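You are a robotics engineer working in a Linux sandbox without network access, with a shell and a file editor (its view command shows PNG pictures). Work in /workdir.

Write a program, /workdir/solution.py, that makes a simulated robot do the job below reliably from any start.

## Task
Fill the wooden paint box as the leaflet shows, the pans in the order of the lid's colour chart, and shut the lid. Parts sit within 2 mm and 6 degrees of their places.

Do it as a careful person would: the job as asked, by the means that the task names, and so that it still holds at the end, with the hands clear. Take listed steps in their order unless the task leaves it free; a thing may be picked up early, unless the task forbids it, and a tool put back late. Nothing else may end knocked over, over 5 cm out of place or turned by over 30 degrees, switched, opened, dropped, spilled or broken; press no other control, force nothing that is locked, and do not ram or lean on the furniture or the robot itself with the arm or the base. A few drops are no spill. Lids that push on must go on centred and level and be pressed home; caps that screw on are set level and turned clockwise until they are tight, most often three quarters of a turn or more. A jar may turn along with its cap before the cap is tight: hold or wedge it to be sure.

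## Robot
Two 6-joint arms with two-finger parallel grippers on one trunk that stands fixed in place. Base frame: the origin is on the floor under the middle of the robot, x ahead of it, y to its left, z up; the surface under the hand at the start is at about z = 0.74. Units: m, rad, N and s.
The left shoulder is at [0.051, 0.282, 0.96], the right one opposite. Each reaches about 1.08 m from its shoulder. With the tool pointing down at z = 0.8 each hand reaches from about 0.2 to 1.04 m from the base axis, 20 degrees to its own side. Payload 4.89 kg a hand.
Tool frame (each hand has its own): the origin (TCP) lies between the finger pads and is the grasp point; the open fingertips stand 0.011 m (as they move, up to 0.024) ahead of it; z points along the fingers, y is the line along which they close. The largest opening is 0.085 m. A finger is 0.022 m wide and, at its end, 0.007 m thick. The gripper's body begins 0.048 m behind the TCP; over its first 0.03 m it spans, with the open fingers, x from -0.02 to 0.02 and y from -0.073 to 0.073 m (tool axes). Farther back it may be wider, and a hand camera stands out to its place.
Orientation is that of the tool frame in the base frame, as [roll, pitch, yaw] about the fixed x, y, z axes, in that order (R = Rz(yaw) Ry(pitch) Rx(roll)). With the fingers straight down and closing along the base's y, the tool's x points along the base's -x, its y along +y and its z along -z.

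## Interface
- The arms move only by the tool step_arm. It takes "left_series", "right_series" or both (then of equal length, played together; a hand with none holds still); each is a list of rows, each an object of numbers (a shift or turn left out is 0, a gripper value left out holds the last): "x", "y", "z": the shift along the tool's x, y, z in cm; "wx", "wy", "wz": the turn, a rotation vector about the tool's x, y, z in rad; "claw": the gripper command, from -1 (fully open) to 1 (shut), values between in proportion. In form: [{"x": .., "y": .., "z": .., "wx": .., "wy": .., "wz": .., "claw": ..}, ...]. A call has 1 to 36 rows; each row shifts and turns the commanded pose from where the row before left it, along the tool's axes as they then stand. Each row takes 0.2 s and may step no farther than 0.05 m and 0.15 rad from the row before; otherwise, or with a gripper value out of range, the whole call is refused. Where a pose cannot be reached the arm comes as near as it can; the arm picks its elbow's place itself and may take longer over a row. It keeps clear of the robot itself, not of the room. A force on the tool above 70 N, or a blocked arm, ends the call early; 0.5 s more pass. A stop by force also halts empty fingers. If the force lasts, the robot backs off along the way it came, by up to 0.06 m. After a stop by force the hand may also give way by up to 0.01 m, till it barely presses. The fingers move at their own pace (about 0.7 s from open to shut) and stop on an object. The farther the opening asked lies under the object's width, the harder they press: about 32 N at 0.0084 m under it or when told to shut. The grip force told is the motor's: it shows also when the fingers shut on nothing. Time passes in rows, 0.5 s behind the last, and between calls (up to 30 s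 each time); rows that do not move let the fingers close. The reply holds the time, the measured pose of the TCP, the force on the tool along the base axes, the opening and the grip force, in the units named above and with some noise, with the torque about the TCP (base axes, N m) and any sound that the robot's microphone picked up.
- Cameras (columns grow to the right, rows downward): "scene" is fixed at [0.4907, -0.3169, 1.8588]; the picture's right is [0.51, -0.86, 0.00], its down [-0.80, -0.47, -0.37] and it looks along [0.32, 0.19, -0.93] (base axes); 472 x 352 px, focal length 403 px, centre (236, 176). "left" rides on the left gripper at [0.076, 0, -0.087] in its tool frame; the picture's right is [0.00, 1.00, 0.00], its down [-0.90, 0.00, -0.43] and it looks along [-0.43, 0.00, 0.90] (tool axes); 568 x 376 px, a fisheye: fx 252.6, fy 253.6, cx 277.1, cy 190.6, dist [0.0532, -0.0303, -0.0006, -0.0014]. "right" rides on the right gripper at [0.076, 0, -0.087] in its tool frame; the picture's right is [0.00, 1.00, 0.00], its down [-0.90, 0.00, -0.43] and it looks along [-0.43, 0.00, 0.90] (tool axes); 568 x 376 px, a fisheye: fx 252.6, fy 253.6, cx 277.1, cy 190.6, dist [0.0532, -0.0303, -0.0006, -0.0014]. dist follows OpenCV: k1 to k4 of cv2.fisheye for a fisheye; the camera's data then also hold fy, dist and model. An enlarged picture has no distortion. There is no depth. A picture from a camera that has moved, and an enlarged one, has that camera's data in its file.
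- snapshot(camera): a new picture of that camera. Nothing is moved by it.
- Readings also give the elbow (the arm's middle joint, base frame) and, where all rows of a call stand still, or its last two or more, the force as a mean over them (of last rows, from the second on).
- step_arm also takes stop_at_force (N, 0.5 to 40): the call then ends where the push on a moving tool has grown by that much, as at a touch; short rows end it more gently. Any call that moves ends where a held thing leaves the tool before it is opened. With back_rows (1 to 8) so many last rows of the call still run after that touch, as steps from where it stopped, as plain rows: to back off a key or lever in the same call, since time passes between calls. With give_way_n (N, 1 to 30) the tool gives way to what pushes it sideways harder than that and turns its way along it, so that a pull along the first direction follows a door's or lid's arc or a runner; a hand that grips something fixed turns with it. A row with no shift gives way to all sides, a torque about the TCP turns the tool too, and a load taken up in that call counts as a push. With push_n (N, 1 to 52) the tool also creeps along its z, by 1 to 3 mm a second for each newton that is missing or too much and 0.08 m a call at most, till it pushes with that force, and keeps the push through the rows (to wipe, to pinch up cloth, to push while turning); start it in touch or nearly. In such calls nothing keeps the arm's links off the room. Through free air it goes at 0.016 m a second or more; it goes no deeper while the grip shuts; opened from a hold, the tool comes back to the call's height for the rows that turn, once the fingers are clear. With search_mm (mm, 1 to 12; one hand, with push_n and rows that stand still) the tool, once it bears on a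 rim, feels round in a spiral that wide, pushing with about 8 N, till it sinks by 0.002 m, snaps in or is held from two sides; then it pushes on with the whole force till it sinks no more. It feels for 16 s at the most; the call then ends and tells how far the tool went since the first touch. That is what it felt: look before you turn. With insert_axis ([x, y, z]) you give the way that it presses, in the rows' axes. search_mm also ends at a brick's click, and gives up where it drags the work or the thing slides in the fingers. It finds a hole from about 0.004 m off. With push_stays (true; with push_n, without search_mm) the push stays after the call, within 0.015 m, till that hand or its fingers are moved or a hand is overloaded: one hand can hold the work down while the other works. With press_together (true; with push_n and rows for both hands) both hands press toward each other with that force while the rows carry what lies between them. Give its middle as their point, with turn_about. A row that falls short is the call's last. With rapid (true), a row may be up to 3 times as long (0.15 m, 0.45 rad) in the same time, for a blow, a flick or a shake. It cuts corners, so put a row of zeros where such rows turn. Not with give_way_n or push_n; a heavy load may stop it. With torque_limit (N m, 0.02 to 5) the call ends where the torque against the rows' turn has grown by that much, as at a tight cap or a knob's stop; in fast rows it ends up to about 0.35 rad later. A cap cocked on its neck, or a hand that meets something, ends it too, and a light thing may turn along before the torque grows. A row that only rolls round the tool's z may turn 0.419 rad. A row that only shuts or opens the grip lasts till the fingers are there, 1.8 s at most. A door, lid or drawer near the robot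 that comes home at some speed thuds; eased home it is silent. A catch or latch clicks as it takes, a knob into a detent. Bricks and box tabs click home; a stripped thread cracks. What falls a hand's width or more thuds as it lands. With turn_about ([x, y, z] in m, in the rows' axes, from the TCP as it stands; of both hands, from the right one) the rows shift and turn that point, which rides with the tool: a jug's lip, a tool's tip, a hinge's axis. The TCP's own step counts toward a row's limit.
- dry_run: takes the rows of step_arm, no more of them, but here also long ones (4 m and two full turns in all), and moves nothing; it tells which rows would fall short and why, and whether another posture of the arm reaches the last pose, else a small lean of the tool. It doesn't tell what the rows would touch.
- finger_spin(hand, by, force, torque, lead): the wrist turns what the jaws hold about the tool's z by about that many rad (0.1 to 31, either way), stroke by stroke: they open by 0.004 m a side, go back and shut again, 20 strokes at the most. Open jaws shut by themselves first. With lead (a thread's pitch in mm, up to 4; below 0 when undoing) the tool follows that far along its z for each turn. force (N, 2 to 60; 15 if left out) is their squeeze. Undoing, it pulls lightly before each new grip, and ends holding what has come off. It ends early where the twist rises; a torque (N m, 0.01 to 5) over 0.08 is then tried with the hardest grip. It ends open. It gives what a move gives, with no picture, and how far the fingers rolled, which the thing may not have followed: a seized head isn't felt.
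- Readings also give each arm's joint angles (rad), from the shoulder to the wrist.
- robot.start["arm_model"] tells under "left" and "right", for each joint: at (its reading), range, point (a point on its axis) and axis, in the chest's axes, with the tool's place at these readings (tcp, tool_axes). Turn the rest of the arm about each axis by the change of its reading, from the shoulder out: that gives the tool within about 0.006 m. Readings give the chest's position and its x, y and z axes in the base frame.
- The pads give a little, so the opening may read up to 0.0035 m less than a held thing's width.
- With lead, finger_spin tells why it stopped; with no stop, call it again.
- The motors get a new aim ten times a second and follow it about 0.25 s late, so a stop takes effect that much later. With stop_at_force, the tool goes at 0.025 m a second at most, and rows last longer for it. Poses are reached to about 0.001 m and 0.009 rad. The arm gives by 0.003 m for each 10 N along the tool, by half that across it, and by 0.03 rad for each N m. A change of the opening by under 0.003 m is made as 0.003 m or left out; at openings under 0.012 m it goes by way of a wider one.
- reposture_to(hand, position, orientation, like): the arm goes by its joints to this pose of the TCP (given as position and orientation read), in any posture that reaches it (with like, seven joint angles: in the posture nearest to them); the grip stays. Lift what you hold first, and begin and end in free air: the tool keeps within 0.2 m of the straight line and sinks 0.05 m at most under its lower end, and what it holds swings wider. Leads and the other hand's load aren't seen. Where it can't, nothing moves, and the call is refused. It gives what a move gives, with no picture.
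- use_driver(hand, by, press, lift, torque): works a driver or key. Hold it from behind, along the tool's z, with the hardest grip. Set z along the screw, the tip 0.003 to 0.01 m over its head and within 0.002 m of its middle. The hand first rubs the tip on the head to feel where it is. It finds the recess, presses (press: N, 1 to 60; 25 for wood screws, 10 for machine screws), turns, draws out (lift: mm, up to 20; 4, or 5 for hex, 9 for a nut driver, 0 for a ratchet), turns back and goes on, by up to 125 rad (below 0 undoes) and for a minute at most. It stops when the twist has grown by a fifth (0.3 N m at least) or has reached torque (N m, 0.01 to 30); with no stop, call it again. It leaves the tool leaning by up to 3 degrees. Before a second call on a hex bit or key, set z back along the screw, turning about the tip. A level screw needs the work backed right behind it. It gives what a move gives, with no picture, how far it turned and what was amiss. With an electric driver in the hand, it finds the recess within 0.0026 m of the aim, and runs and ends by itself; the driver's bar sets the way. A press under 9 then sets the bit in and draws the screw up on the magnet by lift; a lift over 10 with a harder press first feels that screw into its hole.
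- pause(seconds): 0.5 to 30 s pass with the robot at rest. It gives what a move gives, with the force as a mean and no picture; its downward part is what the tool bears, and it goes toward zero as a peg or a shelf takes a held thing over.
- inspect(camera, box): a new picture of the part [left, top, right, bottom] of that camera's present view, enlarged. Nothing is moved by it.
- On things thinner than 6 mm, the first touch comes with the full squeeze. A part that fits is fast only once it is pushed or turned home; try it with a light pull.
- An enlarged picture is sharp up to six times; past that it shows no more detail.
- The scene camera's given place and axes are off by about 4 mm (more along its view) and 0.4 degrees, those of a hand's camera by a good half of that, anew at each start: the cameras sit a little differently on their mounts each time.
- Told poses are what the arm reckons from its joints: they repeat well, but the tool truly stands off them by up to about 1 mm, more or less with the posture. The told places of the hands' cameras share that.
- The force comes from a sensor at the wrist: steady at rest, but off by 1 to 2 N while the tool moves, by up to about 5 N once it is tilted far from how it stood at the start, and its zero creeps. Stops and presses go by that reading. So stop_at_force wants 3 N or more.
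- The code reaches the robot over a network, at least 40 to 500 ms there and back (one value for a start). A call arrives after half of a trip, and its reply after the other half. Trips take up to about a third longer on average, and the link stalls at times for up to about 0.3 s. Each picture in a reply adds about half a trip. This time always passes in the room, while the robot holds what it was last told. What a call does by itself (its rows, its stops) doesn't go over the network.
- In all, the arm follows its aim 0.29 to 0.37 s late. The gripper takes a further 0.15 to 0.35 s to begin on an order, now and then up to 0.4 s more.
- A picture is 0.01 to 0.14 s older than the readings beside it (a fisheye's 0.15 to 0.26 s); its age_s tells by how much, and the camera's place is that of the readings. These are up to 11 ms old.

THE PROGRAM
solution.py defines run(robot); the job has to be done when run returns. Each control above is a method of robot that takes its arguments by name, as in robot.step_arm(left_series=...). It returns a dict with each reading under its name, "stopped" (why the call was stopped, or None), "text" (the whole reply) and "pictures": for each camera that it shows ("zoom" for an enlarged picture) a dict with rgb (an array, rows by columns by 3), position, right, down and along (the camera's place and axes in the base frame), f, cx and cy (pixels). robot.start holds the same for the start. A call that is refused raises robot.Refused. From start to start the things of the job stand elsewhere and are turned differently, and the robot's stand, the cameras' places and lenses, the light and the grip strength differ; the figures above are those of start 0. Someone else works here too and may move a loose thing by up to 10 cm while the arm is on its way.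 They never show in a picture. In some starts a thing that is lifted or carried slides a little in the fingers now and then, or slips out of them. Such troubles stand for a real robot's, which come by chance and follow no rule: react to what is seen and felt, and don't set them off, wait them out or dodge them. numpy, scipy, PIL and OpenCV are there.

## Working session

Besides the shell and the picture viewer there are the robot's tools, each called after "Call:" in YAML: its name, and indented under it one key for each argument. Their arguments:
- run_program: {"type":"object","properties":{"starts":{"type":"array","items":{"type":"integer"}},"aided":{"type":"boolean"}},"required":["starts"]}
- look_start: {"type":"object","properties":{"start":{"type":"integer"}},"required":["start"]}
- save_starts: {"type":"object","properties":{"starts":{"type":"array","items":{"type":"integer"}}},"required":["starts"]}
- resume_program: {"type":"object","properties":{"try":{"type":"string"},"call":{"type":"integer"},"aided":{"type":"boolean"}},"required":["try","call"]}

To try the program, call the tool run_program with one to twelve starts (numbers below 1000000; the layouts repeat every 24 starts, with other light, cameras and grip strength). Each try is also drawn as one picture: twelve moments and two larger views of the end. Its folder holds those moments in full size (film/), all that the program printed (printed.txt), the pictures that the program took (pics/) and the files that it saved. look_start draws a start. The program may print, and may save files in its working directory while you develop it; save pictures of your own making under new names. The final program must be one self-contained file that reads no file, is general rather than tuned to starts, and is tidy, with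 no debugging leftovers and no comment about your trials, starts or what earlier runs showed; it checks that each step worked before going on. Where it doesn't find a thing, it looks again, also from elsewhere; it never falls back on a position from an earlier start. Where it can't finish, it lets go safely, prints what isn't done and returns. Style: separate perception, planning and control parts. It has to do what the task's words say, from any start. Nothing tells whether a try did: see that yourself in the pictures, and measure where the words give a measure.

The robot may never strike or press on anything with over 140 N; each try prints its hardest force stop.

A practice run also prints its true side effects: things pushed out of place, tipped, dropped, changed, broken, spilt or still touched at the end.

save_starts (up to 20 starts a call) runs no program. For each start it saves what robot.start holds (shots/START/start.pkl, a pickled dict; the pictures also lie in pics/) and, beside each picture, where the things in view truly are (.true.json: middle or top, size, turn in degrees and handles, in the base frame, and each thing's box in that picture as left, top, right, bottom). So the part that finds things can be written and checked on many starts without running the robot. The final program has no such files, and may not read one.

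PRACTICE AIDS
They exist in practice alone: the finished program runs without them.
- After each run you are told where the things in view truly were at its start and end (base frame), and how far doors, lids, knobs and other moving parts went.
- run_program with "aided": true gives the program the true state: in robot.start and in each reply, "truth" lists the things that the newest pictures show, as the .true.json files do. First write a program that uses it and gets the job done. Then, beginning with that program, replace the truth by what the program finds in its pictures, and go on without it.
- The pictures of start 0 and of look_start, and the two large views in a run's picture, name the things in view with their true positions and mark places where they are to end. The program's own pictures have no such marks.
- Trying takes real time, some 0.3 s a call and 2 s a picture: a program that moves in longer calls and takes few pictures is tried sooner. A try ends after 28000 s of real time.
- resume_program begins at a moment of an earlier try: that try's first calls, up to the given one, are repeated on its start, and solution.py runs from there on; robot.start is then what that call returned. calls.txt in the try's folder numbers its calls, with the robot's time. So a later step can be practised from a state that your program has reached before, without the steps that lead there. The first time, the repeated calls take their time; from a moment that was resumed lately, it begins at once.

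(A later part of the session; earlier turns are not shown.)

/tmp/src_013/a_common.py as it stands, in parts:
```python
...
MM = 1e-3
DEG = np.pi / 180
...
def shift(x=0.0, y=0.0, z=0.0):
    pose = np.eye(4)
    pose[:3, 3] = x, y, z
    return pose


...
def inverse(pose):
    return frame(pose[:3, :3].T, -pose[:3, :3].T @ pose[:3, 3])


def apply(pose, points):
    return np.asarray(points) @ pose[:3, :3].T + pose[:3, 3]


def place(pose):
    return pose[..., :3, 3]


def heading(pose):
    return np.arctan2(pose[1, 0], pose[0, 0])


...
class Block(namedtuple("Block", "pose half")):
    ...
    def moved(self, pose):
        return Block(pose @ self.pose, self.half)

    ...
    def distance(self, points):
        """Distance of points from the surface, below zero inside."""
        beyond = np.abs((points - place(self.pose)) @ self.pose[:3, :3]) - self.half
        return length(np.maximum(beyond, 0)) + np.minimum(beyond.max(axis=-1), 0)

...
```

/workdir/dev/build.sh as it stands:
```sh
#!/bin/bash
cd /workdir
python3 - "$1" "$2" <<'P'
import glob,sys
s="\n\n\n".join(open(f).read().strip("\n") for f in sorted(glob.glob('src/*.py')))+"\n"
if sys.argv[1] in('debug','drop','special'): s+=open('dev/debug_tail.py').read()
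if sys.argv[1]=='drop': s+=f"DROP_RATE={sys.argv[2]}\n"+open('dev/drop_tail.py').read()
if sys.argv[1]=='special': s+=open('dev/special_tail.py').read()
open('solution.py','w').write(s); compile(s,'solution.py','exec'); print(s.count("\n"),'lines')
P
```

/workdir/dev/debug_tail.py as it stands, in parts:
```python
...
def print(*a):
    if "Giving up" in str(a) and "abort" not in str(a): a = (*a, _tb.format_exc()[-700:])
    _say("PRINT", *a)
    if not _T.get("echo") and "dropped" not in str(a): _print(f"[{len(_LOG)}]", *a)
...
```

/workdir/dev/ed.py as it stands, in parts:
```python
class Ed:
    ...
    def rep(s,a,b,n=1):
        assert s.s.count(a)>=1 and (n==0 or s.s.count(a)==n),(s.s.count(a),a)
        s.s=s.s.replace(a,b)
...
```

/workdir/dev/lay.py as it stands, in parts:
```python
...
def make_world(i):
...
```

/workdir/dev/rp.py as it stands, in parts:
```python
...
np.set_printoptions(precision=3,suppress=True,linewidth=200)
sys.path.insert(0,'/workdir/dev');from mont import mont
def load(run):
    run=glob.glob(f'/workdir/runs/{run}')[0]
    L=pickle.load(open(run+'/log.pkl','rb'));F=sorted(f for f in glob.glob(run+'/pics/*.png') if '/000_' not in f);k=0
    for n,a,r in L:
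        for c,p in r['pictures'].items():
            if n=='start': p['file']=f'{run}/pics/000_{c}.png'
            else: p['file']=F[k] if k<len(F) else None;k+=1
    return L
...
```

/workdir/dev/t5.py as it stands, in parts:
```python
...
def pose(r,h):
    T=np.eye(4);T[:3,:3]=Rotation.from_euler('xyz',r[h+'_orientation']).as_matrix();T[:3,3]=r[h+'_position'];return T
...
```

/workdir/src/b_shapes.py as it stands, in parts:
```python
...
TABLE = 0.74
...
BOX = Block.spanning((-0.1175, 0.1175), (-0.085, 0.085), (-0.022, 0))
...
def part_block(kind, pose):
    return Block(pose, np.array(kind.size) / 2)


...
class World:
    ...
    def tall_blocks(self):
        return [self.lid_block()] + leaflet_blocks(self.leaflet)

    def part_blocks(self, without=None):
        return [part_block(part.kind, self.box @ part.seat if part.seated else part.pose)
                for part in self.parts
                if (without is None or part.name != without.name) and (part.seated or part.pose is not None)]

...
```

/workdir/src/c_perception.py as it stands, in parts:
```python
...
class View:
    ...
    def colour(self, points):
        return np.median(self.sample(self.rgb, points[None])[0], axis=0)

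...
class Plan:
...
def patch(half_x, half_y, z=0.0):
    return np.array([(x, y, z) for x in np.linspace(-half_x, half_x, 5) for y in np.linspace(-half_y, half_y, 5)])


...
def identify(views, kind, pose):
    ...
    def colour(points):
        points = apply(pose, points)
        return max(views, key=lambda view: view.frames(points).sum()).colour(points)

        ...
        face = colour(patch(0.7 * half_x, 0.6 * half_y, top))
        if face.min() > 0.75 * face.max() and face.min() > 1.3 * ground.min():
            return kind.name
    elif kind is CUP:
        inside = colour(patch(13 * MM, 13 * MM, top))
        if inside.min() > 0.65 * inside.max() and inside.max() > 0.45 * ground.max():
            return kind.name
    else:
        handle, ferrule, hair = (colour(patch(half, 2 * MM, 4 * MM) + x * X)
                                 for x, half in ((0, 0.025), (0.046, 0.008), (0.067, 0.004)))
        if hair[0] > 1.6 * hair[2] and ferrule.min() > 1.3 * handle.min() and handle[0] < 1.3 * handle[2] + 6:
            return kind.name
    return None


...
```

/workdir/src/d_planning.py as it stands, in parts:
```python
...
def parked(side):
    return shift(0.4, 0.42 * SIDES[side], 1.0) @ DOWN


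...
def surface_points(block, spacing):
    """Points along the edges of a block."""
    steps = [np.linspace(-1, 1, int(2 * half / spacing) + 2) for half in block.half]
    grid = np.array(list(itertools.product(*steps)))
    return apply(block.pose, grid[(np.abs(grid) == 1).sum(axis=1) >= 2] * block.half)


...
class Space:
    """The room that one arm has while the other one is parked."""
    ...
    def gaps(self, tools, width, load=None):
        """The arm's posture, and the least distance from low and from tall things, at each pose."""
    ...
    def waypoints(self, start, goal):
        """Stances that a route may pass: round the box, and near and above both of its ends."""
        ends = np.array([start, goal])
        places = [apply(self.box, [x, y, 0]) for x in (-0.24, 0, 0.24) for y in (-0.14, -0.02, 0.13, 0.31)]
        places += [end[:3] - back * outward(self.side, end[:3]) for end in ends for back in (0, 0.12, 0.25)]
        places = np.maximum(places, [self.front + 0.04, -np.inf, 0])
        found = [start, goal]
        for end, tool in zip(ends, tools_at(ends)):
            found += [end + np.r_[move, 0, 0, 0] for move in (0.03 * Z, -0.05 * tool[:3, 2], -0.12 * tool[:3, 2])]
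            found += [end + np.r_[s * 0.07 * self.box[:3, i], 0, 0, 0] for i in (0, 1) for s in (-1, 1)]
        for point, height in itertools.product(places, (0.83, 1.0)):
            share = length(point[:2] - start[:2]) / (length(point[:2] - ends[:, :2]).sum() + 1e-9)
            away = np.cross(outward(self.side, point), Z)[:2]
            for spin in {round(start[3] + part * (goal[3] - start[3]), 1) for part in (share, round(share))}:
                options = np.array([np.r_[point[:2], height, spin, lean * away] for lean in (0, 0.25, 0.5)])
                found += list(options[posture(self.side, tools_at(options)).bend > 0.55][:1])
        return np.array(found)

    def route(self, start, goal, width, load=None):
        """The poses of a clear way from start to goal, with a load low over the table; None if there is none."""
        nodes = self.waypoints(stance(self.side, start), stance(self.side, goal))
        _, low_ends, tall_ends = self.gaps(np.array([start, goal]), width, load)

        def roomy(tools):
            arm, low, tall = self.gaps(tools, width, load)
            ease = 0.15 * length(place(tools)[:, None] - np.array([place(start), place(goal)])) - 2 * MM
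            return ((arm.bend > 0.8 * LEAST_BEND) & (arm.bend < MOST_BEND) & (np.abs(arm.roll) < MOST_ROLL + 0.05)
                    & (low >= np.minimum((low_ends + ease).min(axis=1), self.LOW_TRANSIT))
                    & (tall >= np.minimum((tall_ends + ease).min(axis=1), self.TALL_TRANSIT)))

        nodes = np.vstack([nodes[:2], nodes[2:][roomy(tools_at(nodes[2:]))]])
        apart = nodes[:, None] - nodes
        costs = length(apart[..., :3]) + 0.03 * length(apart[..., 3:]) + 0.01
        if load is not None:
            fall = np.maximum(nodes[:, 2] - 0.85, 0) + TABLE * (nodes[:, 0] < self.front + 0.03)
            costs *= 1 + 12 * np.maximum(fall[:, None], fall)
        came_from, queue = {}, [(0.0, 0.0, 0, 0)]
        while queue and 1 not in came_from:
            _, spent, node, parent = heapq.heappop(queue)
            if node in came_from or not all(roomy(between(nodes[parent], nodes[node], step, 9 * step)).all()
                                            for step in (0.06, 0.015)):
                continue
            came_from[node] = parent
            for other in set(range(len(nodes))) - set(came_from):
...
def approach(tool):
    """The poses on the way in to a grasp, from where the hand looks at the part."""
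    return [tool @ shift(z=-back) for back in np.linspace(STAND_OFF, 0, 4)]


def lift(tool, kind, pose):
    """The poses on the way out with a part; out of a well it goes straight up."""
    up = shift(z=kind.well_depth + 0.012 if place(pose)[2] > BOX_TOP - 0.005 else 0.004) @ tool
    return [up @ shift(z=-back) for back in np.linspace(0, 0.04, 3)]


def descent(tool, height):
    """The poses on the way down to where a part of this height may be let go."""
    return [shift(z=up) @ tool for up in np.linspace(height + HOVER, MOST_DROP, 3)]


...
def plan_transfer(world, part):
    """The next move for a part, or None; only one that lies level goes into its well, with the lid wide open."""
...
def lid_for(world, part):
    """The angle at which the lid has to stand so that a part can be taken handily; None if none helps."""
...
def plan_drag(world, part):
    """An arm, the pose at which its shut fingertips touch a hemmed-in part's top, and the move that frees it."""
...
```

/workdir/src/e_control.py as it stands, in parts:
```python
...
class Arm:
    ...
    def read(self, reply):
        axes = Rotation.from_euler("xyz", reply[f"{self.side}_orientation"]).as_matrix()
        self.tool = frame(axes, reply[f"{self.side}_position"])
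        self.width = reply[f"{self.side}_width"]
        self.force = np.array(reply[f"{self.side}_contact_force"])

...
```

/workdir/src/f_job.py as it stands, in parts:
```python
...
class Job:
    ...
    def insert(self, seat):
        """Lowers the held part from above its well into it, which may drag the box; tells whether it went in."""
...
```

```bash
cd /workdir && export OMP_NUM_THREADS=1 OPENBLAS_NUM_THREADS=1 && cat > /tmp/e.py <<'E'
import sys; sys.path.insert(0,'/workdir/dev')
from ed import Ed
with Ed('src/c_perception.py') as e:
    e.rep('''        handle, ferrule, hair = (colour(patch(half, 2 * MM, 4 * MM) + x * X)
                                 for x, half in ((0, 0.025), (0.046, 0.008), (0.067, 0.004)))
''','''        handle, ferrule, hair = (colour((patch(along, across, 3) + x * X) * MM)
                                 for x, along, across in ((0, 25, 5), (46, 8, 3.5), (67, 4, 2)))
''')
with Ed('src/d_planning.py') as e:
    e.rep('''        """The poses of a clear way from start to goal, with a load low over the table; None if there is none."""
        nodes =''','''        """The poses of a clear way from start to goal, a narrow one if need be; None if there is none."""
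        return self.route_with(1.0, start, goal, width, load) or self.route_with(0.45, start, goal, width, load)

    def route_with(self, share, start, goal, width, load):
        """A way that leaves this share of the usual room. A load keeps low, and away from the table's edge."""
        nodes =''')
    e.rep("min(axis=1), self.LOW_TRANSIT))","min(axis=1), share * self.LOW_TRANSIT))")
    e.rep("min(axis=1), self.TALL_TRANSIT)))","min(axis=1), share * self.TALL_TRANSIT)))")
    e.rep('''            fall = np.maximum(nodes[:, 2] - 0.85, 0) + TABLE * (nodes[:, 0] < self.front + 0.03)
''','''            brink = np.interp(nodes[:, 0] - self.front, (0.02, 0.04, 0.09), (TABLE, 0.1, 0))
            fall = np.maximum(nodes[:, 2] - 0.85, 0) + brink
''')
    e.rep('''        places = np.maximum(places, [self.front + 0.04, -np.inf, 0])
''','''        places = np.unique([(max(x, self.front + inset), y, 0) for x, y, _ in places for inset in (0.04, 0.09)], axis=0)
''')
E
python3 /tmp/e.py; awk 'length>120{print FILENAME":"FNR": "length}' src/*.py
cat > /tmp/a.py <<'E'
exec(open('/workdir/dev/rp.py').read())
for s,a,b,w in pickle.load(open('/tmp/fails.pkl','rb')):
    r=s.route(a,b,w);print(r and (len(r),s.gaps(np.array(r),w)[2].min()))
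E
python3 /tmp/a.py
(python3 dev/t2.py $(seq 0 11) > /tmp/o1 2>&1 & python3 dev/t2.py $(seq 12 23) > /tmp/o2 2>&1; wait); cat /tmp/o1 /tmp/o2 | cut -c1-200; cat dev/lay.py
```

```text
(15, np.float64(0.010801562439896054))
(15, np.float64(0.010801562439896054))
0 F:yellL50w38c8 pinkR25w38c4 F:blacL20w43c7 wax L25w24c7 LID0r10 11
1 LID82r20 F:red L50w46c23 LID125r20 LID0r20 9
2 greeL30w38c4 F:wax L20w42c2 LID0r20 6
3 F:red L45w26c7 greeL25w38c3 browL30w38c4 LID0l0 10
4 LID82l20 F:yellL20w46c8 LID125l20 F:red L45w38c7 blacL30w38c6 LID0r10 16
5 LID0l20 4
6 oranR25w38c4 greeR30w38c4 wateR25w44c3 LID0l0 13
7 yellR35w38c7 F:red L30w26c4 blacL30w38c8 LID0l0 10
8 F:pinkL10w26c1 blueL30w38c4 LID0r10 9
9 F:pinkL10w26c0 LID0r20 6
10 LID82l20 F:blueL10w38c0 LID125l20 F:blacL20w26c3 wax L25w24c3 wateL25w44c3 LID0l0 14
11 F:yellL45w38c7 red L25w38c3 wax L35w24c6 LID0r10 6
12 LID0r20 3
13 LID82l20 F:yellL20w38c1 LID125l20 F:blueL38w26c5 LID0l0 14
14 LID82l20 F:blueL20w38c1 LID125l20 F:yellL45w26c7 blacR10w38c5 wateR25w44c3 LID0r10 14
15 LID82r20 F:blacL20w38c2 LID125r20 ^ F:greeR30w26c3 ^ ^ wax R30w24c4 LID0r0 20
16 LID0l0 9
17 browR25w38c3 LID0r0 9
18 LID82l20 F:red L10w38c0 F:wax L10w24c1 LID125l20 yellL20w38c3 blueL35w38c6 F:blacL30w26c4 LID0l0 14
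19 yellR30w38c5 red R25w38c3 pinkL25w38c4 ^ LID0r0 6
20 LID0r25 4
21 F:blueR20w26c3 F:greeL50w38c8 LID0r0 12
22 LID82l20 F:blueL10w26c0 LID125l20 F:red L30w26c4 F:pinkL50w26c9 purpL15w38c4 F:blacL38w38c6 LID0l0 17
23 yellL25w38c4 blueL35w38c5 wateL30w44c4 LID0l0 8
import json
LEAF={0:(1.0,-.42,0)}
def layout(i):
    T={}
    for c in ['scene','left','right']:
        for t in json.load(open(f'/workdir/shots/{i}/pics/000_{c}.true.json'))['things']: T[t['name']]=t
    return T
def make_world(i):
    import pickle,os
    T=layout(i);b=T['wooden paint box'];box=shift(*b['centre'][:2],BOX_TOP)@turn(b['yaw']*DEG*Z)
    f=f'/workdir/dev/room{i}.pkl'
    if not os.path.exists(f):
        S=pickle.load(open(f'/workdir/shots/{i}/start.pkl','rb'))
        V=[View(p,camera_pose(p),white_balance(p)) for p in S['pictures'].values()]
        pickle.dump((table_borders(V[:1]),find_leaflet(V)),open(f,'wb'))
    bo,lf=pickle.load(open(f,'rb'))
    W=World(0.47,place(lf)[0]+.23,place(lf)[1]-.21-.1,lf,box)
    names=[(n+' pan',PAN,w) for n,w in zip(PAINTS,PAN_WELLS)]+[(k.name,k,w) for k,w in OTHER_WELLS.items()]
    for n,k,w in names:
        t=[t for m,t in T.items() if m.endswith(n)];p=None
        if t:
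            t=t[0];yaw=t['yaw'] if k is not BRUSH else -88
            p=shift(*t['centre'][:2],TABLE+k.size[2]/2)@turn(yaw*DEG*Z)
        W.parts.append(Part(n,k,shift(*w,k.size[2]/2-k.well_depth),None,p))
    return W
```

```bash
cd /workdir && export OMP_NUM_THREADS=1 OPENBLAS_NUM_THREADS=1 && cat > dev/t8.py <<'E'
"""Moved parts: can the planner get at them?"""
import time,sys
for f in 'a_common b_shapes c_perception d_planning'.split(): exec(open(f'/workdir/src/{f}.py').read())
exec(open('/workdir/dev/lay.py').read())
np.set_printoptions(precision=3,suppress=True)
rng=np.random.default_rng(int(sys.argv[1]));t0=time.time();n=0;bad=0
while time.time()-t0<float(sys.argv[2]):
    i=rng.integers(24);W=make_world(i);k=rng.integers(13);p=W.parts[k]
    if p.pose is None: continue
    for q in W.parts[:k]: q.seated=True
    a=rng.uniform(0,2*np.pi);p.pose=shift(*rng.uniform(.05,.1)*np.array([np.cos(a),np.sin(a)]))@p.pose
    P=surface_points(part_block(p.kind,p.pose),5*MM)
    if min(b.distance(P).min() for b in W.part_blocks(p)+W.tall_blocks()+[BOX.moved(W.box)])<.01 or P[:,0].min()<W.front: continue
    n+=1;lid=lid_for(W,p);msg=None
    if lid is None: msg='NOGRASP drag '+str(plan_drag(W,p) is not None)
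    else:
        W.lid=lid;tr=plan_transfer(W,p);tool=p.pose@tr.grasp.tool
        tg=tr.spot if tr.spot is not None else W.box@tr.seat
        if Space(W,tr.side).route(parked(tr.side),approach(tool)[0],tr.grasp.opening) is None: msg='ROUTE'
        elif Space(W,tr.side,p).route(lift(tool,p.kind,p.pose)[-1],descent(tg@tr.grasp.tool,p.kind.size[2])[0],tr.grasp.width,part_block(p.kind,inverse(tr.grasp.tool))) is None: msg='ROUTE LOAD'
    if msg: bad+=1;print(i,p.name,msg,place(p.pose)[:2],round(heading(p.pose)/DEG),'box',apply(inverse(W.box),place(p.pose))[:2],'leaflet',apply(inverse(W.leaflet),place(p.pose))[:2],flush=True)
print(bad,'of',n)
E
(python3 dev/t8.py 1 400 > /tmp/o1 2>&1 & python3 dev/t8.py 2 400 > /tmp/o2 2>&1; wait); cat /tmp/o1 /tmp/o2 | sort -n | cut -c1-200
```

```text
0 brush NOGRASP drag True [ 0.965 -0.321] -88 box [-0.019 -0.321] leaflet [-0.021  0.068]
1 red pan NOGRASP drag False [ 0.945 -0.107] -83 box [-0.066  0.146] leaflet [-0.023  0.385]
1 red pan NOGRASP drag False [ 1.026 -0.135] -83 box [-0.033  0.225] leaflet [0.058 0.357]
2 of 711
6 of 637
7 brush NOGRASP drag True [ 0.992 -0.219] -88 box [ 0.212 -0.227] leaflet [-0.024  0.1  ]
11 wax block NOGRASP drag False [ 1.058 -0.038] -22 box [-0.07   0.328] leaflet [-0.031  0.449]
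11 wax block NOGRASP drag False [1.09  0.089] -22 box [-0.189  0.381] leaflet [-0.008  0.577]
15 brush NOGRASP drag True [ 0.91  -0.419] -88 box [ 0.137 -0.347] leaflet [-0.019  0.11 ]
19 brown pan NOGRASP drag False [ 1.084 -0.242] 45 box [-0.366  0.093] leaflet [0.081 0.316]
```

```bash
cd /workdir && dev/build.sh && grep -n "open(\|pickle\|truth\|debug\|print(" solution.py; grep -n "^ *#" solution.py | grep -v -- "# ---" | cut -c1-140; awk 'length>120' solution.py | wc -l
```

```text
2124 lines
675:def footprint(view, height):
743:        plan = Plan(view, footprint(view, BOX_TOP), 0.4, 2.5 * MM)
881:    floor, radius, blockers = footprint(view, TABLE), min(0.3, 1.1 * (view.eye[2] - TABLE)), world.blockers()
917:        guesses = guesses_for(view, world, part, kind, footprint(view, height), 0.2)
1763:                print(f"Trying again: {setback}.")
2123:            print(f"Giving up: {trouble} ({type(trouble).__name__}).")
2124:    print("Not done: " + "; ".join(job.undone()) + "." if job.undone() else "The box is filled and shut.")
24:# Geometry
120:# The shapes of things
128:# A part's frame lies at its middle. In its well it has the axes of the box, and
129:# the fingers hold it across its y. The period is the turn that leaves it the same.
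158:# The box's frame lies at the middle of its top face, with y toward the hinge.
167:# The leaflet's frame lies on the table, at the middle of the sheet's lower edge,
168:# with x toward its back.
314:# Perception
386:# Points on edges, the edges' directions and the side that is darker in the channel.
387:# The form is "step", "either" (a step one way or the other) or "ridge" (a bright line).
541:# support: the share of the visible outline that lies on edges; shown: the share that is visible.
1003:# Planning
1011:# bend: the elbow's angle; roll: the last joint's; links: the middles of balls that cover forearm and wrist.
1211:# tool: its pose in the part's frame; width: the part's between the pads; opening: the fingers' on the way in;
1212:# righting: whether the part is given a quarter turn before it is put down.
1214:# spot: where on the table the part is put down for a new grasp; None if it goes into its well.
1581:# Control
1728:# The job
0
```

Call:
run_program:
  starts: [1008,1009,1010,1011,1012,1013,1014,1015,1016,1017,1018,1019]

```text
start 1008: the program ran to its end; ended at 641 s after 261 calls; force stops 0; side effects: none; picture: runs/021_start1008/film.png
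truly, at the start (base frame, m): wooden paint box middle [0.873, -0.013, 0.751], turned 20.0 degrees; large green pan middle [0.679, 0.326, 0.748], turned 79.0 degrees; large red pan middle [0.681, 0.19, 0.748], turned -14.0 degrees; large blue pan middle [0.8, 0.231, 0.748], turned 87.0 degrees; large yellow pan middle [0.887, 0.157, 0.748], turned -62.0 degrees; large black pan middle [0.973, 0.22, 0.748], turned 80.0 degrees; large pink pan middle [0.687, 0.093, 0.748], turned -158.0 degrees; large brown pan middle [0.722, -0.333, 0.748], turned 88.0 degrees; large teal pan middle [0.825, -0.301, 0.748], turned 108.0 degrees; large orange pan middle [0.682, -0.245, 0.748], turned -155.0 degrees; large purple pan middle [0.765, -0.175, 0.748], turned -64.0 degrees; steel water cup middle [0.695, -0.059, 0.751], turned -178.0 degrees; white wax block middle [0.94, 0.341, 0.747], turned -109.0 degrees; travel brush middle [0.909, -0.276, 0.747], turned 153.0 degrees; paint box lid middle [0.824, 0.122, 0.824], turned to 125.0 degrees (shut 0.0, open 125.0)
truly, at the end (base frame, m): wooden paint box middle [0.872, -0.014, 0.751], turned 20.0 degrees; large green pan middle [0.849, -0.037, 0.763], turned 19.0 degrees; large red pan middle [0.827, 0.021, 0.763], turned 20.0 degrees; large blue pan middle [0.79, -0.058, 0.763], turned -160.0 degrees; large yellow pan middle [0.769, 0.0, 0.763], turned 20.0 degrees; large black pan middle [0.907, -0.016, 0.763], turned -161.0 degrees; large pink pan middle [0.857, 0.032, 0.763], turned -160.0 degrees; large brown pan middle [0.877, -0.027, 0.763], turned -160.0 degrees; large teal pan middle [0.819, -0.048, 0.763], turned -161.0 degrees; large orange pan middle [0.798, 0.011, 0.763], turned -160.0 degrees; large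 purple pan middle [0.885, 0.042, 0.763], turned 20.0 degrees; steel water cup middle [0.934, 0.058, 0.761], turned -29.0 degrees; white wax block middle [0.955, 0.001, 0.764], turned -161.0 degrees; travel brush middle [0.893, -0.072, 0.765], turned -95.0 degrees
truly, parts that move: paint box lid turns from 0 (shut) to 125 (open) degrees: 125 at the start, -0 to 125 on the way, -0 at the end
Trying again: the purple pan isn't where it was.
Trying again: a part slipped out of the fingers.
The box is filled and shut.

start 1009: the program ran to its end; ended at 604 s after 271 calls; force stops 0; side effects: none; picture: runs/021_start1009/film.png
truly, at the start (base frame, m): wooden paint box middle [0.803, -0.18, 0.751], turned -87.0 degrees; large green pan middle [0.715, 0.171, 0.748], turned 95.0 degrees; large red pan middle [1.009, -0.075, 0.748], turned -83.0 degrees; large blue pan middle [0.654, -0.151, 0.748], turned -173.0 degrees; large yellow pan middle [0.667, 0.016, 0.748], turned -84.0 degrees; large black pan middle [0.628, -0.067, 0.748], turned 13.0 degrees; large pink pan middle [0.755, -0.009, 0.748], turned -113.0 degrees; large brown pan middle [0.58, -0.198, 0.748], turned 5.0 degrees; large teal pan middle [0.612, -0.456, 0.748], turned -35.0 degrees; large orange pan middle [0.644, -0.28, 0.748], turned 112.0 degrees; large purple pan middle [0.896, -0.426, 0.748], turned 103.0 degrees; steel water cup middle [0.712, -0.435, 0.751], turned -39.0 degrees; white wax block middle [0.782, 0.068, 0.747], turned 175.0 degrees; travel brush middle [0.809, -0.417, 0.747], turned 177.0 degrees; paint box lid middle [0.947, -0.172, 0.824], turned to 125.0 degrees (shut 0.0, open 125.0)
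truly, at the end (base frame, m): wooden paint box middle [0.799, -0.18, 0.751], turned -87.0 degrees; large green pan middle [0.784, -0.151, 0.763], turned 93.0 degrees; large red pan middle [0.846, -0.148, 0.763], turned -87.0 degrees; large blue pan middle [0.78, -0.089, 0.763], turned 93.0 degrees; large yellow pan middle [0.842, -0.086, 0.763], turned -87.0 degrees; large black pan middle [0.787, -0.214, 0.763], turned 93.0 degrees; large pink pan middle [0.848, -0.179, 0.763], turned -87.0 degrees; large brown pan middle [0.786, -0.182, 0.763], turned 93.0 degrees; large teal pan middle [0.782, -0.12, 0.763], turned 93.0 degrees; large orange pan middle [0.844, -0.117, 0.763], turned -87.0 degrees; large purple pan middle [0.849, -0.21, 0.763], turned -87.0 degrees; steel water cup middle [0.85, -0.261, 0.761], turned -22.0 degrees; white wax block middle [0.79, -0.264, 0.764], turned 93.0 degrees; travel brush middle [0.738, -0.184, 0.765], turned 159.0 degrees
truly, parts that move: paint box lid turns from 0 (shut) to 125 (open) degrees: 125 at the start, -0 to 125 on the way, -0 at the end
Trying again: no hand gets at the red pan.
Trying again: a part slipped out of the fingers.
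Trying again: a part slipped out of the fingers.
The box is filled and shut.

start 1010: the program ran to its end; ended at 494 s after 232 calls; force stops 0; side effects: none; picture: runs/021_start1010/film.png
truly, at the start (base frame, m): wooden paint box middle [0.88, -0.119, 0.751], turned -16.0 degrees; large green pan middle [0.822, 0.097, 0.748], turned -105.0 degrees; large red pan middle [0.693, -0.249, 0.748], turned 57.0 degrees; large blue pan middle [0.638, 0.201, 0.748], turned -119.0 degrees; large yellow pan middle [0.715, 0.221, 0.748], turned 152.0 degrees; large black pan middle [0.661, -0.034, 0.748], turned -149.0 degrees; large pink pan middle [0.657, 0.119, 0.748], turned 138.0 degrees; large brown pan middle [0.611, -0.274, 0.748], turned -47.0 degrees; large teal pan middle [0.635, -0.198, 0.748], turned -167.0 degrees; large orange pan middle [0.689, -0.318, 0.748], turned -79.0 degrees; large purple pan middle [0.577, -0.363, 0.748], turned -12.0 degrees; steel water cup middle [0.77, -0.414, 0.751], turned -163.0 degrees; white wax block middle [0.917, 0.12, 0.747], turned 39.0 degrees; travel brush middle [0.861, -0.403, 0.747], turned 151.0 degrees
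truly, at the end (base frame, m): wooden paint box middle [0.878, -0.122, 0.751], turned -15.0 degrees; large green pan middle [0.845, -0.127, 0.763], turned -15.0 degrees; large red pan middle [0.862, -0.067, 0.763], turned -15.0 degrees; large blue pan middle [0.785, -0.111, 0.763], turned 165.0 degrees; large yellow pan middle [0.802, -0.051, 0.763], turned 165.0 degrees; large black pan middle [0.905, -0.144, 0.763], turned 165.0 degrees; large pink pan middle [0.892, -0.076, 0.763], turned 165.0 degrees; large brown pan middle [0.875, -0.136, 0.763], turned -15.0 degrees; large teal pan middle [0.815, -0.119, 0.763], turned 165.0 degrees; large orange pan middle [0.832, -0.059, 0.763], turned -15.0 degrees; large purple pan middle [0.921, -0.084, 0.763], turned -15.0 degrees; steel water cup middle [0.971, -0.099, 0.761], turned -104.0 degrees; white wax block middle [0.954, -0.157, 0.764], turned -16.0 degrees; travel brush middle [0.861, -0.181, 0.765], turned -130.0 degrees
truly, parts that move: paint box lid turns from 0 (shut) to 125 (open) degrees: 125 at the start, -0 to 125 on the way, -0 at the end
The box is filled and shut.

start 1011: the program ran to its end; ended at 609 s after 254 calls; force stops 0; side effects: none; picture: runs/021_start1011/film.png
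truly, at the start (base frame, m): wooden paint box middle [0.687, 0.058, 0.751], turned 5.0 degrees; large green pan middle [0.793, 0.221, 0.748], turned 49.0 degrees; large red pan middle [0.659, 0.232, 0.748], turned -144.0 degrees; large blue pan middle [0.793, 0.308, 0.748], turned -145.0 degrees; large yellow pan middle [0.621, 0.392, 0.748], turned 96.0 degrees; large black pan middle [0.874, 0.375, 0.748], turned -13.0 degrees; large pink pan middle [1.021, 0.225, 0.748], turned -9.0 degrees; large brown pan middle [0.978, 0.023, 0.748], turned -170.0 degrees; large teal pan middle [0.641, -0.101, 0.748], turned -110.0 degrees; large orange pan middle [0.859, -0.041, 0.748], turned 176.0 degrees; large purple pan middle [0.753, -0.313, 0.748], turned -22.0 degrees; steel water cup middle [0.651, -0.219, 0.751], turned 113.0 degrees; white wax block middle [0.708, 0.361, 0.747], turned 73.0 degrees; travel brush middle [0.768, -0.172, 0.747], turned 170.0 degrees; paint box lid middle [0.674, 0.202, 0.824], turned to 125.0 degrees (shut 0.0, open 125.0)
truly, at the end (base frame, m): wooden paint box middle [0.687, 0.052, 0.751], turned 6.0 degrees; large green pan middle [0.658, 0.035, 0.763], turned -174.0 degrees; large black pan middle [0.719, 0.041, 0.763], turned 6.0 degrees; large brown pan middle [0.689, 0.038, 0.763], turned -174.0 degrees; steel water cup middle [0.764, 0.106, 0.761], turned -166.0 degrees; travel brush middle [0.692, -0.009, 0.765], turned -108.0 degrees
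truly, parts that move: paint box lid turns from 0 (shut) to 125 (open) degrees: 125 at the start, -0 to 125 on the way, -0 at the end
Trying again: the teal pan isn't where it was.
The box is filled and shut.

start 1012: the program ran to its end; ended at 660 s after 262 calls; force stops 0; side effects: none; picture: runs/021_start1012/film.png
truly, at the start (base frame, m): wooden paint box middle [0.882, -0.095, 0.751], turned 3.0 degrees; large green pan middle [0.57, 0.205, 0.748], turned -79.0 degrees; large red pan middle [0.779, 0.063, 0.748], turned 82.0 degrees; large blue pan middle [0.639, 0.155, 0.748], turned -96.0 degrees; large yellow pan middle [0.954, 0.044, 0.748], turned -27.0 degrees; large black pan middle [0.815, 0.175, 0.748], turned -145.0 degrees; large pink pan middle [0.687, -0.149, 0.748], turned 147.0 degrees; large brown pan middle [0.72, -0.232, 0.748], turned -180.0 degrees; large teal pan middle [0.551, -0.204, 0.748], turned 35.0 degrees; large orange pan middle [0.624, -0.292, 0.748], turned 22.0 degrees; large purple pan middle [0.781, -0.451, 0.748], turned 51.0 degrees; steel water cup middle [0.705, -0.407, 0.751], turned 95.0 degrees; white wax block middle [0.629, 0.031, 0.747], turned 117.0 degrees; travel brush middle [0.801, -0.297, 0.747], turned 146.0 degrees; paint box lid middle [0.875, 0.049, 0.824], turned to 125.0 degrees (shut 0.0, open 125.0)
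truly, at the end (base frame, m): wooden paint box middle [0.882, -0.095, 0.751], turned 3.0 degrees; large green pan middle [0.852, -0.11, 0.763], turned -177.0 degrees; large red pan middle [0.849, -0.048, 0.763], turned -177.0 degrees; large blue pan middle [0.791, -0.113, 0.763], turned -177.0 degrees; large yellow pan middle [0.788, -0.052, 0.763], turned 3.0 degrees; large black pan middle [0.914, -0.107, 0.763], turned 3.0 degrees; large pink pan middle [0.88, -0.047, 0.763], turned -176.0 degrees; large brown pan middle [0.884, -0.109, 0.763], turned -177.0 degrees; large teal pan middle [0.822, -0.112, 0.763], turned 3.0 degrees; large orange pan middle [0.818, -0.05, 0.763], turned 3.0 degrees; large purple pan middle [0.911, -0.045, 0.763], turned 3.0 degrees; steel water cup middle [0.962, -0.044, 0.761], turned 107.0 degrees; white wax block middle [0.965, -0.105, 0.764], turned 3.0 degrees; travel brush middle [0.884, -0.156, 0.765], turned -111.0 degrees
truly, parts that move: paint box lid turns from 0 (shut) to 125 (open) degrees: 125 at the start, -0 to 125 on the way, -0 at the end
Trying again: a part slipped out of the fingers.
The box is filled and shut.

start 1013: the program ran to its end; ended at 523 s after 225 calls; force stops 0; side effects: none; picture: runs/021_start1013/film.png
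truly, at the start (base frame, m): wooden paint box middle [0.772, 0.031, 0.751], turned -92.0 degrees; large green pan middle [0.804, 0.349, 0.748], turned 61.0 degrees; large red pan middle [0.756, 0.189, 0.748], turned -24.0 degrees; large blue pan middle [0.794, 0.281, 0.748], turned 36.0 degrees; large yellow pan middle [0.842, 0.2, 0.748], turned 47.0 degrees; large black pan middle [0.552, 0.34, 0.748], turned 31.0 degrees; large pink pan middle [0.702, 0.246, 0.748], turned -103.0 degrees; large brown pan middle [0.614, 0.043, 0.748], turned 53.0 degrees; large teal pan middle [0.656, -0.345, 0.748], turned 177.0 degrees; large orange pan middle [0.692, -0.156, 0.748], turned 109.0 degrees; large purple pan middle [0.778, -0.132, 0.748], turned -2.0 degrees; steel water cup middle [0.751, -0.218, 0.751], turned -80.0 degrees; white wax block middle [0.711, 0.396, 0.747], turned 148.0 degrees; travel brush middle [0.924, -0.138, 0.747], turned 151.0 degrees; paint box lid middle [0.917, 0.026, 0.824], turned to 125.0 degrees (shut 0.0, open 125.0)
truly, at the end (base frame, m): wooden paint box middle [0.766, 0.034, 0.751], turned -92.0 degrees; large green pan middle [0.754, 0.064, 0.763], turned -92.0 degrees; large blue pan middle [0.756, 0.126, 0.763], turned -92.0 degrees; large yellow pan middle [0.818, 0.124, 0.763], turned -92.0 degrees; large black pan middle [0.752, 0.002, 0.763], turned -92.0 degrees; large brown pan middle [0.753, 0.033, 0.763], turned 88.0 degrees; large teal pan middle [0.755, 0.095, 0.763], turned -92.0 degrees; large orange pan middle [0.817, 0.093, 0.763], turned 88.0 degrees; travel brush middle [0.705, 0.036, 0.765], turned 153.0 degrees
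truly, parts that move: paint box lid turns from 0 (shut) to 125 (open) degrees: 125 at the start, -0 to 125 on the way, -0 at the end
The box is filled and shut.

start 1014: the program ran to its end; ended at 587 s after 229 calls; force stops 0; side effects: none; picture: runs/021_start1014/film.png
truly, at the start (base frame, m): wooden paint box middle [0.735, -0.062, 0.751], turned 152.0 degrees; large green pan middle [0.933, 0.088, 0.748], turned 66.0 degrees; large red pan middle [0.722, 0.108, 0.748], turned -94.0 degrees; large blue pan middle [0.842, 0.121, 0.748], turned -29.0 degrees; large yellow pan middle [0.886, 0.184, 0.748], turned -153.0 degrees; large black pan middle [0.768, 0.225, 0.748], turned 84.0 degrees; large pink pan middle [0.633, 0.141, 0.748], turned 179.0 degrees; large brown pan middle [0.578, -0.324, 0.748], turned -130.0 degrees; large teal pan middle [0.732, -0.368, 0.748], turned -120.0 degrees; large orange pan middle [0.534, -0.197, 0.748], turned 73.0 degrees; large purple pan middle [0.891, -0.262, 0.748], turned -117.0 degrees; steel water cup middle [0.76, -0.292, 0.751], turned 89.0 degrees; white wax block middle [0.539, 0.237, 0.747], turned -178.0 degrees; travel brush middle [0.822, -0.301, 0.747], turned 158.0 degrees; paint box lid middle [0.668, -0.19, 0.824], turned to 125.0 degrees (shut 0.0, open 125.0)
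truly, at the end (base frame, m): wooden paint box middle [0.728, -0.066, 0.751], turned 153.0 degrees; large green pan middle [0.761, -0.067, 0.763], turned -27.0 degrees; large blue pan middle [0.816, -0.096, 0.763], turned -27.0 degrees; large black pan middle [0.705, -0.039, 0.763], turned -27.0 degrees; large brown pan middle [0.733, -0.053, 0.763], turned 153.0 degrees; large teal pan middle [0.789, -0.082, 0.763], turned 153.0 degrees; travel brush middle [0.757, -0.011, 0.765], turned 38.0 degrees
truly, parts that move: paint box lid turns from 0 (shut) to 125 (open) degrees: 125 at the start, -0 to 125 on the way, -0 at the end
The box is filled and shut.

start 1015: the program ran to its end; ended at 647 s after 263 calls; force stops 0; side effects: none; picture: runs/021_start1015/film.png
truly, at the start (base frame, m): wooden paint box middle [0.78, 0.008, 0.751], turned 0.0 degrees; large green pan middle [0.853, -0.129, 0.748], turned -48.0 degrees; large red pan middle [0.771, 0.209, 0.748], turned 36.0 degrees; large blue pan middle [0.829, 0.272, 0.748], turned 40.0 degrees; large yellow pan middle [0.943, -0.009, 0.748], turned -92.0 degrees; large pink pan middle [0.576, 0.219, 0.748], turned -101.0 degrees; large brown pan middle [0.623, -0.119, 0.748], turned -91.0 degrees; large teal pan middle [0.696, -0.202, 0.748], turned 144.0 degrees; large orange pan middle [0.824, -0.334, 0.748], turned 31.0 degrees; large purple pan middle [0.852, -0.439, 0.748], turned -47.0 degrees; steel water cup middle [0.695, -0.34, 0.751], turned -59.0 degrees; white wax block middle [0.847, -0.223, 0.747], turned 10.0 degrees; travel brush middle [0.942, -0.268, 0.747], turned 157.0 degrees; paint box lid middle [0.781, 0.153, 0.824], turned to 125.0 degrees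 (shut 0.0, open 125.0)
truly, at the end (base frame, m): wooden paint box middle [0.701, 0.055, 0.751], turned -13.0 degrees; large green pan middle [0.668, 0.048, 0.763], turned -12.0 degrees; large black pan middle [0.728, 0.034, 0.763], turned 167.0 degrees; large brown pan middle [0.698, 0.041, 0.763], turned -13.0 degrees; white wax block middle [0.778, 0.023, 0.764], turned -12.0 degrees; travel brush middle [0.687, -0.005, 0.765], turned -127.0 degrees
truly, parts that move: paint box lid turns from 0 (shut) to 125 (open) degrees: 125 at the start, -0 to 125 on the way, -0 at the end
Trying again: the box isn't where it was.
The box is filled and shut.

start 1016: the program ran to its end; ended at 601 s after 235 calls; force stops 0; side effects: none; picture: runs/021_start1016/film.png
truly, at the start (base frame, m): wooden paint box middle [0.845, -0.084, 0.751], turned 10.0 degrees; large green pan middle [0.614, 0.166, 0.748], turned -21.0 degrees; large red pan middle [0.569, -0.118, 0.748], turned 158.0 degrees; large blue pan middle [0.737, 0.09, 0.748], turned -84.0 degrees; large yellow pan middle [0.563, 0.249, 0.748], turned 129.0 degrees; large black pan middle [0.555, 0.033, 0.748], turned -176.0 degrees; large pink pan middle [0.886, 0.169, 0.748], turned 32.0 degrees; large brown pan middle [0.711, -0.305, 0.748], turned 60.0 degrees; large teal pan middle [0.657, -0.423, 0.748], turned -152.0 degrees; large orange pan middle [0.61, -0.359, 0.748], turned -45.0 degrees; large purple pan middle [0.647, -0.071, 0.748], turned 29.0 degrees; steel water cup middle [0.725, -0.232, 0.751], turned -158.0 degrees; white wax block middle [0.824, 0.197, 0.747], turned 35.0 degrees; travel brush middle [0.813, -0.327, 0.747], turned 172.0 degrees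; paint box lid middle [0.821, 0.059, 0.824], turned to 125.0 degrees (shut 0.0, open 125.0)
truly, at the end (base frame, m): wooden paint box middle [0.84, -0.087, 0.751], turned 11.0 degrees; large green pan middle [0.813, -0.106, 0.763], turned 11.0 degrees; large red pan middle [0.801, -0.046, 0.763], turned -169.0 degrees; large blue pan middle [0.752, -0.118, 0.763], turned 10.0 degrees; large yellow pan middle [0.741, -0.057, 0.763], turned -169.0 degrees; large black pan middle [0.873, -0.096, 0.763], turned -169.0 degrees; large pink pan middle [0.832, -0.04, 0.763], turned -169.0 degrees; large brown pan middle [0.843, -0.101, 0.763], turned 10.0 degrees; large teal pan middle [0.782, -0.112, 0.763], turned -170.0 degrees; large orange pan middle [0.771, -0.051, 0.763], turned 11.0 degrees; large purple pan middle [0.863, -0.034, 0.763], turned 11.0 degrees; steel water cup middle [0.913, -0.027, 0.761], turned -87.0 degrees; white wax block middle [0.924, -0.086, 0.764], turned 11.0 degrees; travel brush middle [0.851, -0.148, 0.765], turned -104.0 degrees
truly, parts that move: paint box lid turns from 0 (shut) to 125 (open) degrees: 125 at the start, -0 to 125 on the way, -0 at the end
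The box is filled and shut.

start 1017: the program ran to its end; ended at 518 s after 239 calls; force stops 0; side effects: none; picture: runs/021_start1017/film.png
truly, at the start (base frame, m): wooden paint box middle [0.78, -0.019, 0.751], turned -102.0 degrees; large green pan middle [0.786, 0.183, 0.748], turned 175.0 degrees; large red pan middle [0.667, 0.15, 0.748], turned 14.0 degrees; large blue pan middle [0.837, 0.315, 0.748], turned -148.0 degrees; large yellow pan middle [0.603, -0.002, 0.748], turned 128.0 degrees; large black pan middle [0.563, 0.217, 0.748], turned -36.0 degrees; large pink pan middle [0.968, 0.208, 0.748], turned 70.0 degrees; large brown pan middle [0.712, -0.352, 0.748], turned 143.0 degrees; large teal pan middle [0.622, -0.161, 0.748], turned 170.0 degrees; large orange pan middle [0.761, -0.254, 0.748], turned -133.0 degrees; large purple pan middle [0.881, -0.247, 0.748], turned 92.0 degrees; steel water cup middle [0.808, -0.411, 0.751], turned -26.0 degrees; white wax block middle [0.689, 0.299, 0.747], turned 125.0 degrees; travel brush middle [0.809, -0.273, 0.747], turned 152.0 degrees; paint box lid middle [0.921, -0.05, 0.824], turned to 125.0 degrees (shut 0.0, open 125.0); paint box leaflet middle [1.051, -0.297, 0.873], turned -96.0 degrees
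truly, at the end (base frame, m): wooden paint box middle [0.78, -0.019, 0.751], turned -102.0 degrees; large green pan middle [0.773, 0.013, 0.763], turned 77.0 degrees; large red pan middle [0.834, 0.0, 0.763], turned 78.0 degrees; large blue pan middle [0.786, 0.074, 0.763], turned 77.0 degrees; large yellow pan middle [0.847, 0.06, 0.763], turned 77.0 degrees; large black pan middle [0.759, -0.047, 0.763], turned -103.0 degrees; large pink pan middle [0.827, -0.031, 0.763], turned -102.0 degrees; large brown pan middle [0.766, -0.017, 0.763], turned -103.0 degrees; large teal pan middle [0.78, 0.044, 0.763], turned -102.0 degrees; large orange pan middle [0.84, 0.03, 0.763], turned -102.0 degrees; large purple pan middle [0.82, -0.06, 0.763], turned 78.0 degrees; steel water cup middle [0.807, -0.11, 0.761], turned -9.0 degrees; white wax block middle [0.748, -0.097, 0.764], turned 78.0 degrees; travel brush middle [0.719, -0.006, 0.765], turned 143.0 degrees
truly, parts that move: paint box lid turns from 0 (shut) to 125 (open) degrees: 125 at the start, -0 to 125 on the way, -0 at the end
Trying again: the pink pan isn't where it was.
The box is filled and shut.

start 1018: the program ran to its end; ended at 647 s after 275 calls; force stops 0; side effects: none; picture: runs/021_start1018/film.png
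truly, at the start (base frame, m): wooden paint box middle [0.913, 0.057, 0.751], turned -9.0 degrees; large green pan middle [0.712, -0.035, 0.748], turned 154.0 degrees; large red pan middle [0.689, 0.173, 0.748], turned -52.0 degrees; large blue pan middle [0.911, 0.207, 0.748], turned 77.0 degrees; large yellow pan middle [0.564, 0.052, 0.748], turned -136.0 degrees; large black pan middle [0.8, 0.256, 0.748], turned -132.0 degrees; large pink pan middle [0.675, 0.261, 0.748], turned -159.0 degrees; large brown pan middle [0.755, -0.275, 0.748], turned -84.0 degrees; large teal pan middle [0.579, -0.035, 0.748], turned 120.0 degrees; large orange pan middle [0.616, -0.214, 0.748], turned -151.0 degrees; large purple pan middle [0.634, 0.022, 0.748], turned -108.0 degrees; steel water cup middle [0.75, -0.143, 0.751], turned 148.0 degrees; white wax block middle [0.61, -0.092, 0.747], turned -10.0 degrees; travel brush middle [0.848, -0.184, 0.747], turned 137.0 degrees; paint box lid middle [0.936, 0.199, 0.824], turned to 125.0 degrees (shut 0.0, open 125.0)
truly, at the end (base frame, m): wooden paint box middle [0.904, 0.054, 0.751], turned -9.0 degrees; large green pan middle [0.872, 0.045, 0.763], turned 172.0 degrees; large black pan middle [0.933, 0.035, 0.763], turned 171.0 degrees; large brown pan middle [0.903, 0.04, 0.763], turned -9.0 degrees; large purple pan middle [0.943, 0.097, 0.763], turned -9.0 degrees; steel water cup middle [0.993, 0.086, 0.761], turned 171.0 degrees; white wax block middle [0.984, 0.027, 0.764], turned -9.0 degrees; travel brush middle [0.893, -0.007, 0.765], turned -123.0 degrees
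truly, parts that move: paint box lid turns from 0 (shut) to 125 (open) degrees: 125 at the start, -0 to 125 on the way, -0 at the end
Trying again: a part slipped out of the fingers.
The box is filled and shut.

start 1019: the program ran to its end; ended at 706 s after 282 calls; force stops 0; side effects: none; picture: runs/021_start1019/film.png
truly, at the start (base frame, m): wooden paint box middle [0.747, -0.164, 0.751], turned -80.0 degrees; large green pan middle [0.649, 0.181, 0.748], turned -77.0 degrees; large red pan middle [0.875, 0.014, 0.748], turned -105.0 degrees; large blue pan middle [0.82, 0.076, 0.748], turned 78.0 degrees; large yellow pan middle [0.96, -0.035, 0.748], turned -68.0 degrees; large black pan middle [0.909, 0.085, 0.748], turned 1.0 degrees; large pink pan middle [0.855, 0.189, 0.748], turned -50.0 degrees; large orange pan middle [0.864, -0.523, 0.748], turned 7.0 degrees; large purple pan middle [0.755, -0.37, 0.748], turned 7.0 degrees; steel water cup middle [0.711, -0.448, 0.751], turned -64.0 degrees; white wax block middle [1.034, 0.035, 0.747], turned -22.0 degrees; travel brush middle [0.909, -0.379, 0.747], turned 174.0 degrees; paint box lid middle [0.889, -0.139, 0.824], turned to 125.0 degrees (shut 0.0, open 125.0)
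truly, at the end (base frame, m): wooden paint box middle [0.745, -0.167, 0.751], turned -80.0 degrees; large green pan middle [0.727, -0.139, 0.763], turned -80.0 degrees; large red pan middle [0.788, -0.128, 0.763], turned -80.0 degrees; large blue pan middle [0.716, -0.078, 0.763], turned 100.0 degrees; large yellow pan middle [0.777, -0.067, 0.763], turned -80.0 degrees; large black pan middle [0.737, -0.2, 0.763], turned -80.0 degrees; large pink pan middle [0.793, -0.159, 0.763], turned -80.0 degrees; large brown pan middle [0.732, -0.17, 0.763], turned -80.0 degrees; large teal pan middle [0.721, -0.109, 0.763], turned 100.0 degrees; large purple pan middle [0.798, -0.19, 0.763], turned -80.0 degrees; steel water cup middle [0.805, -0.24, 0.761], turned -40.0 degrees; white wax block middle [0.746, -0.25, 0.764], turned -80.0 degrees; travel brush middle [0.684, -0.178, 0.765], turned 166.0 degrees
truly, parts that move: paint box lid turns from 0 (shut) to 125 (open) degrees: 125 at the start, -0 to 125 on the way, -0 at the end
The box is filled and shut.
```

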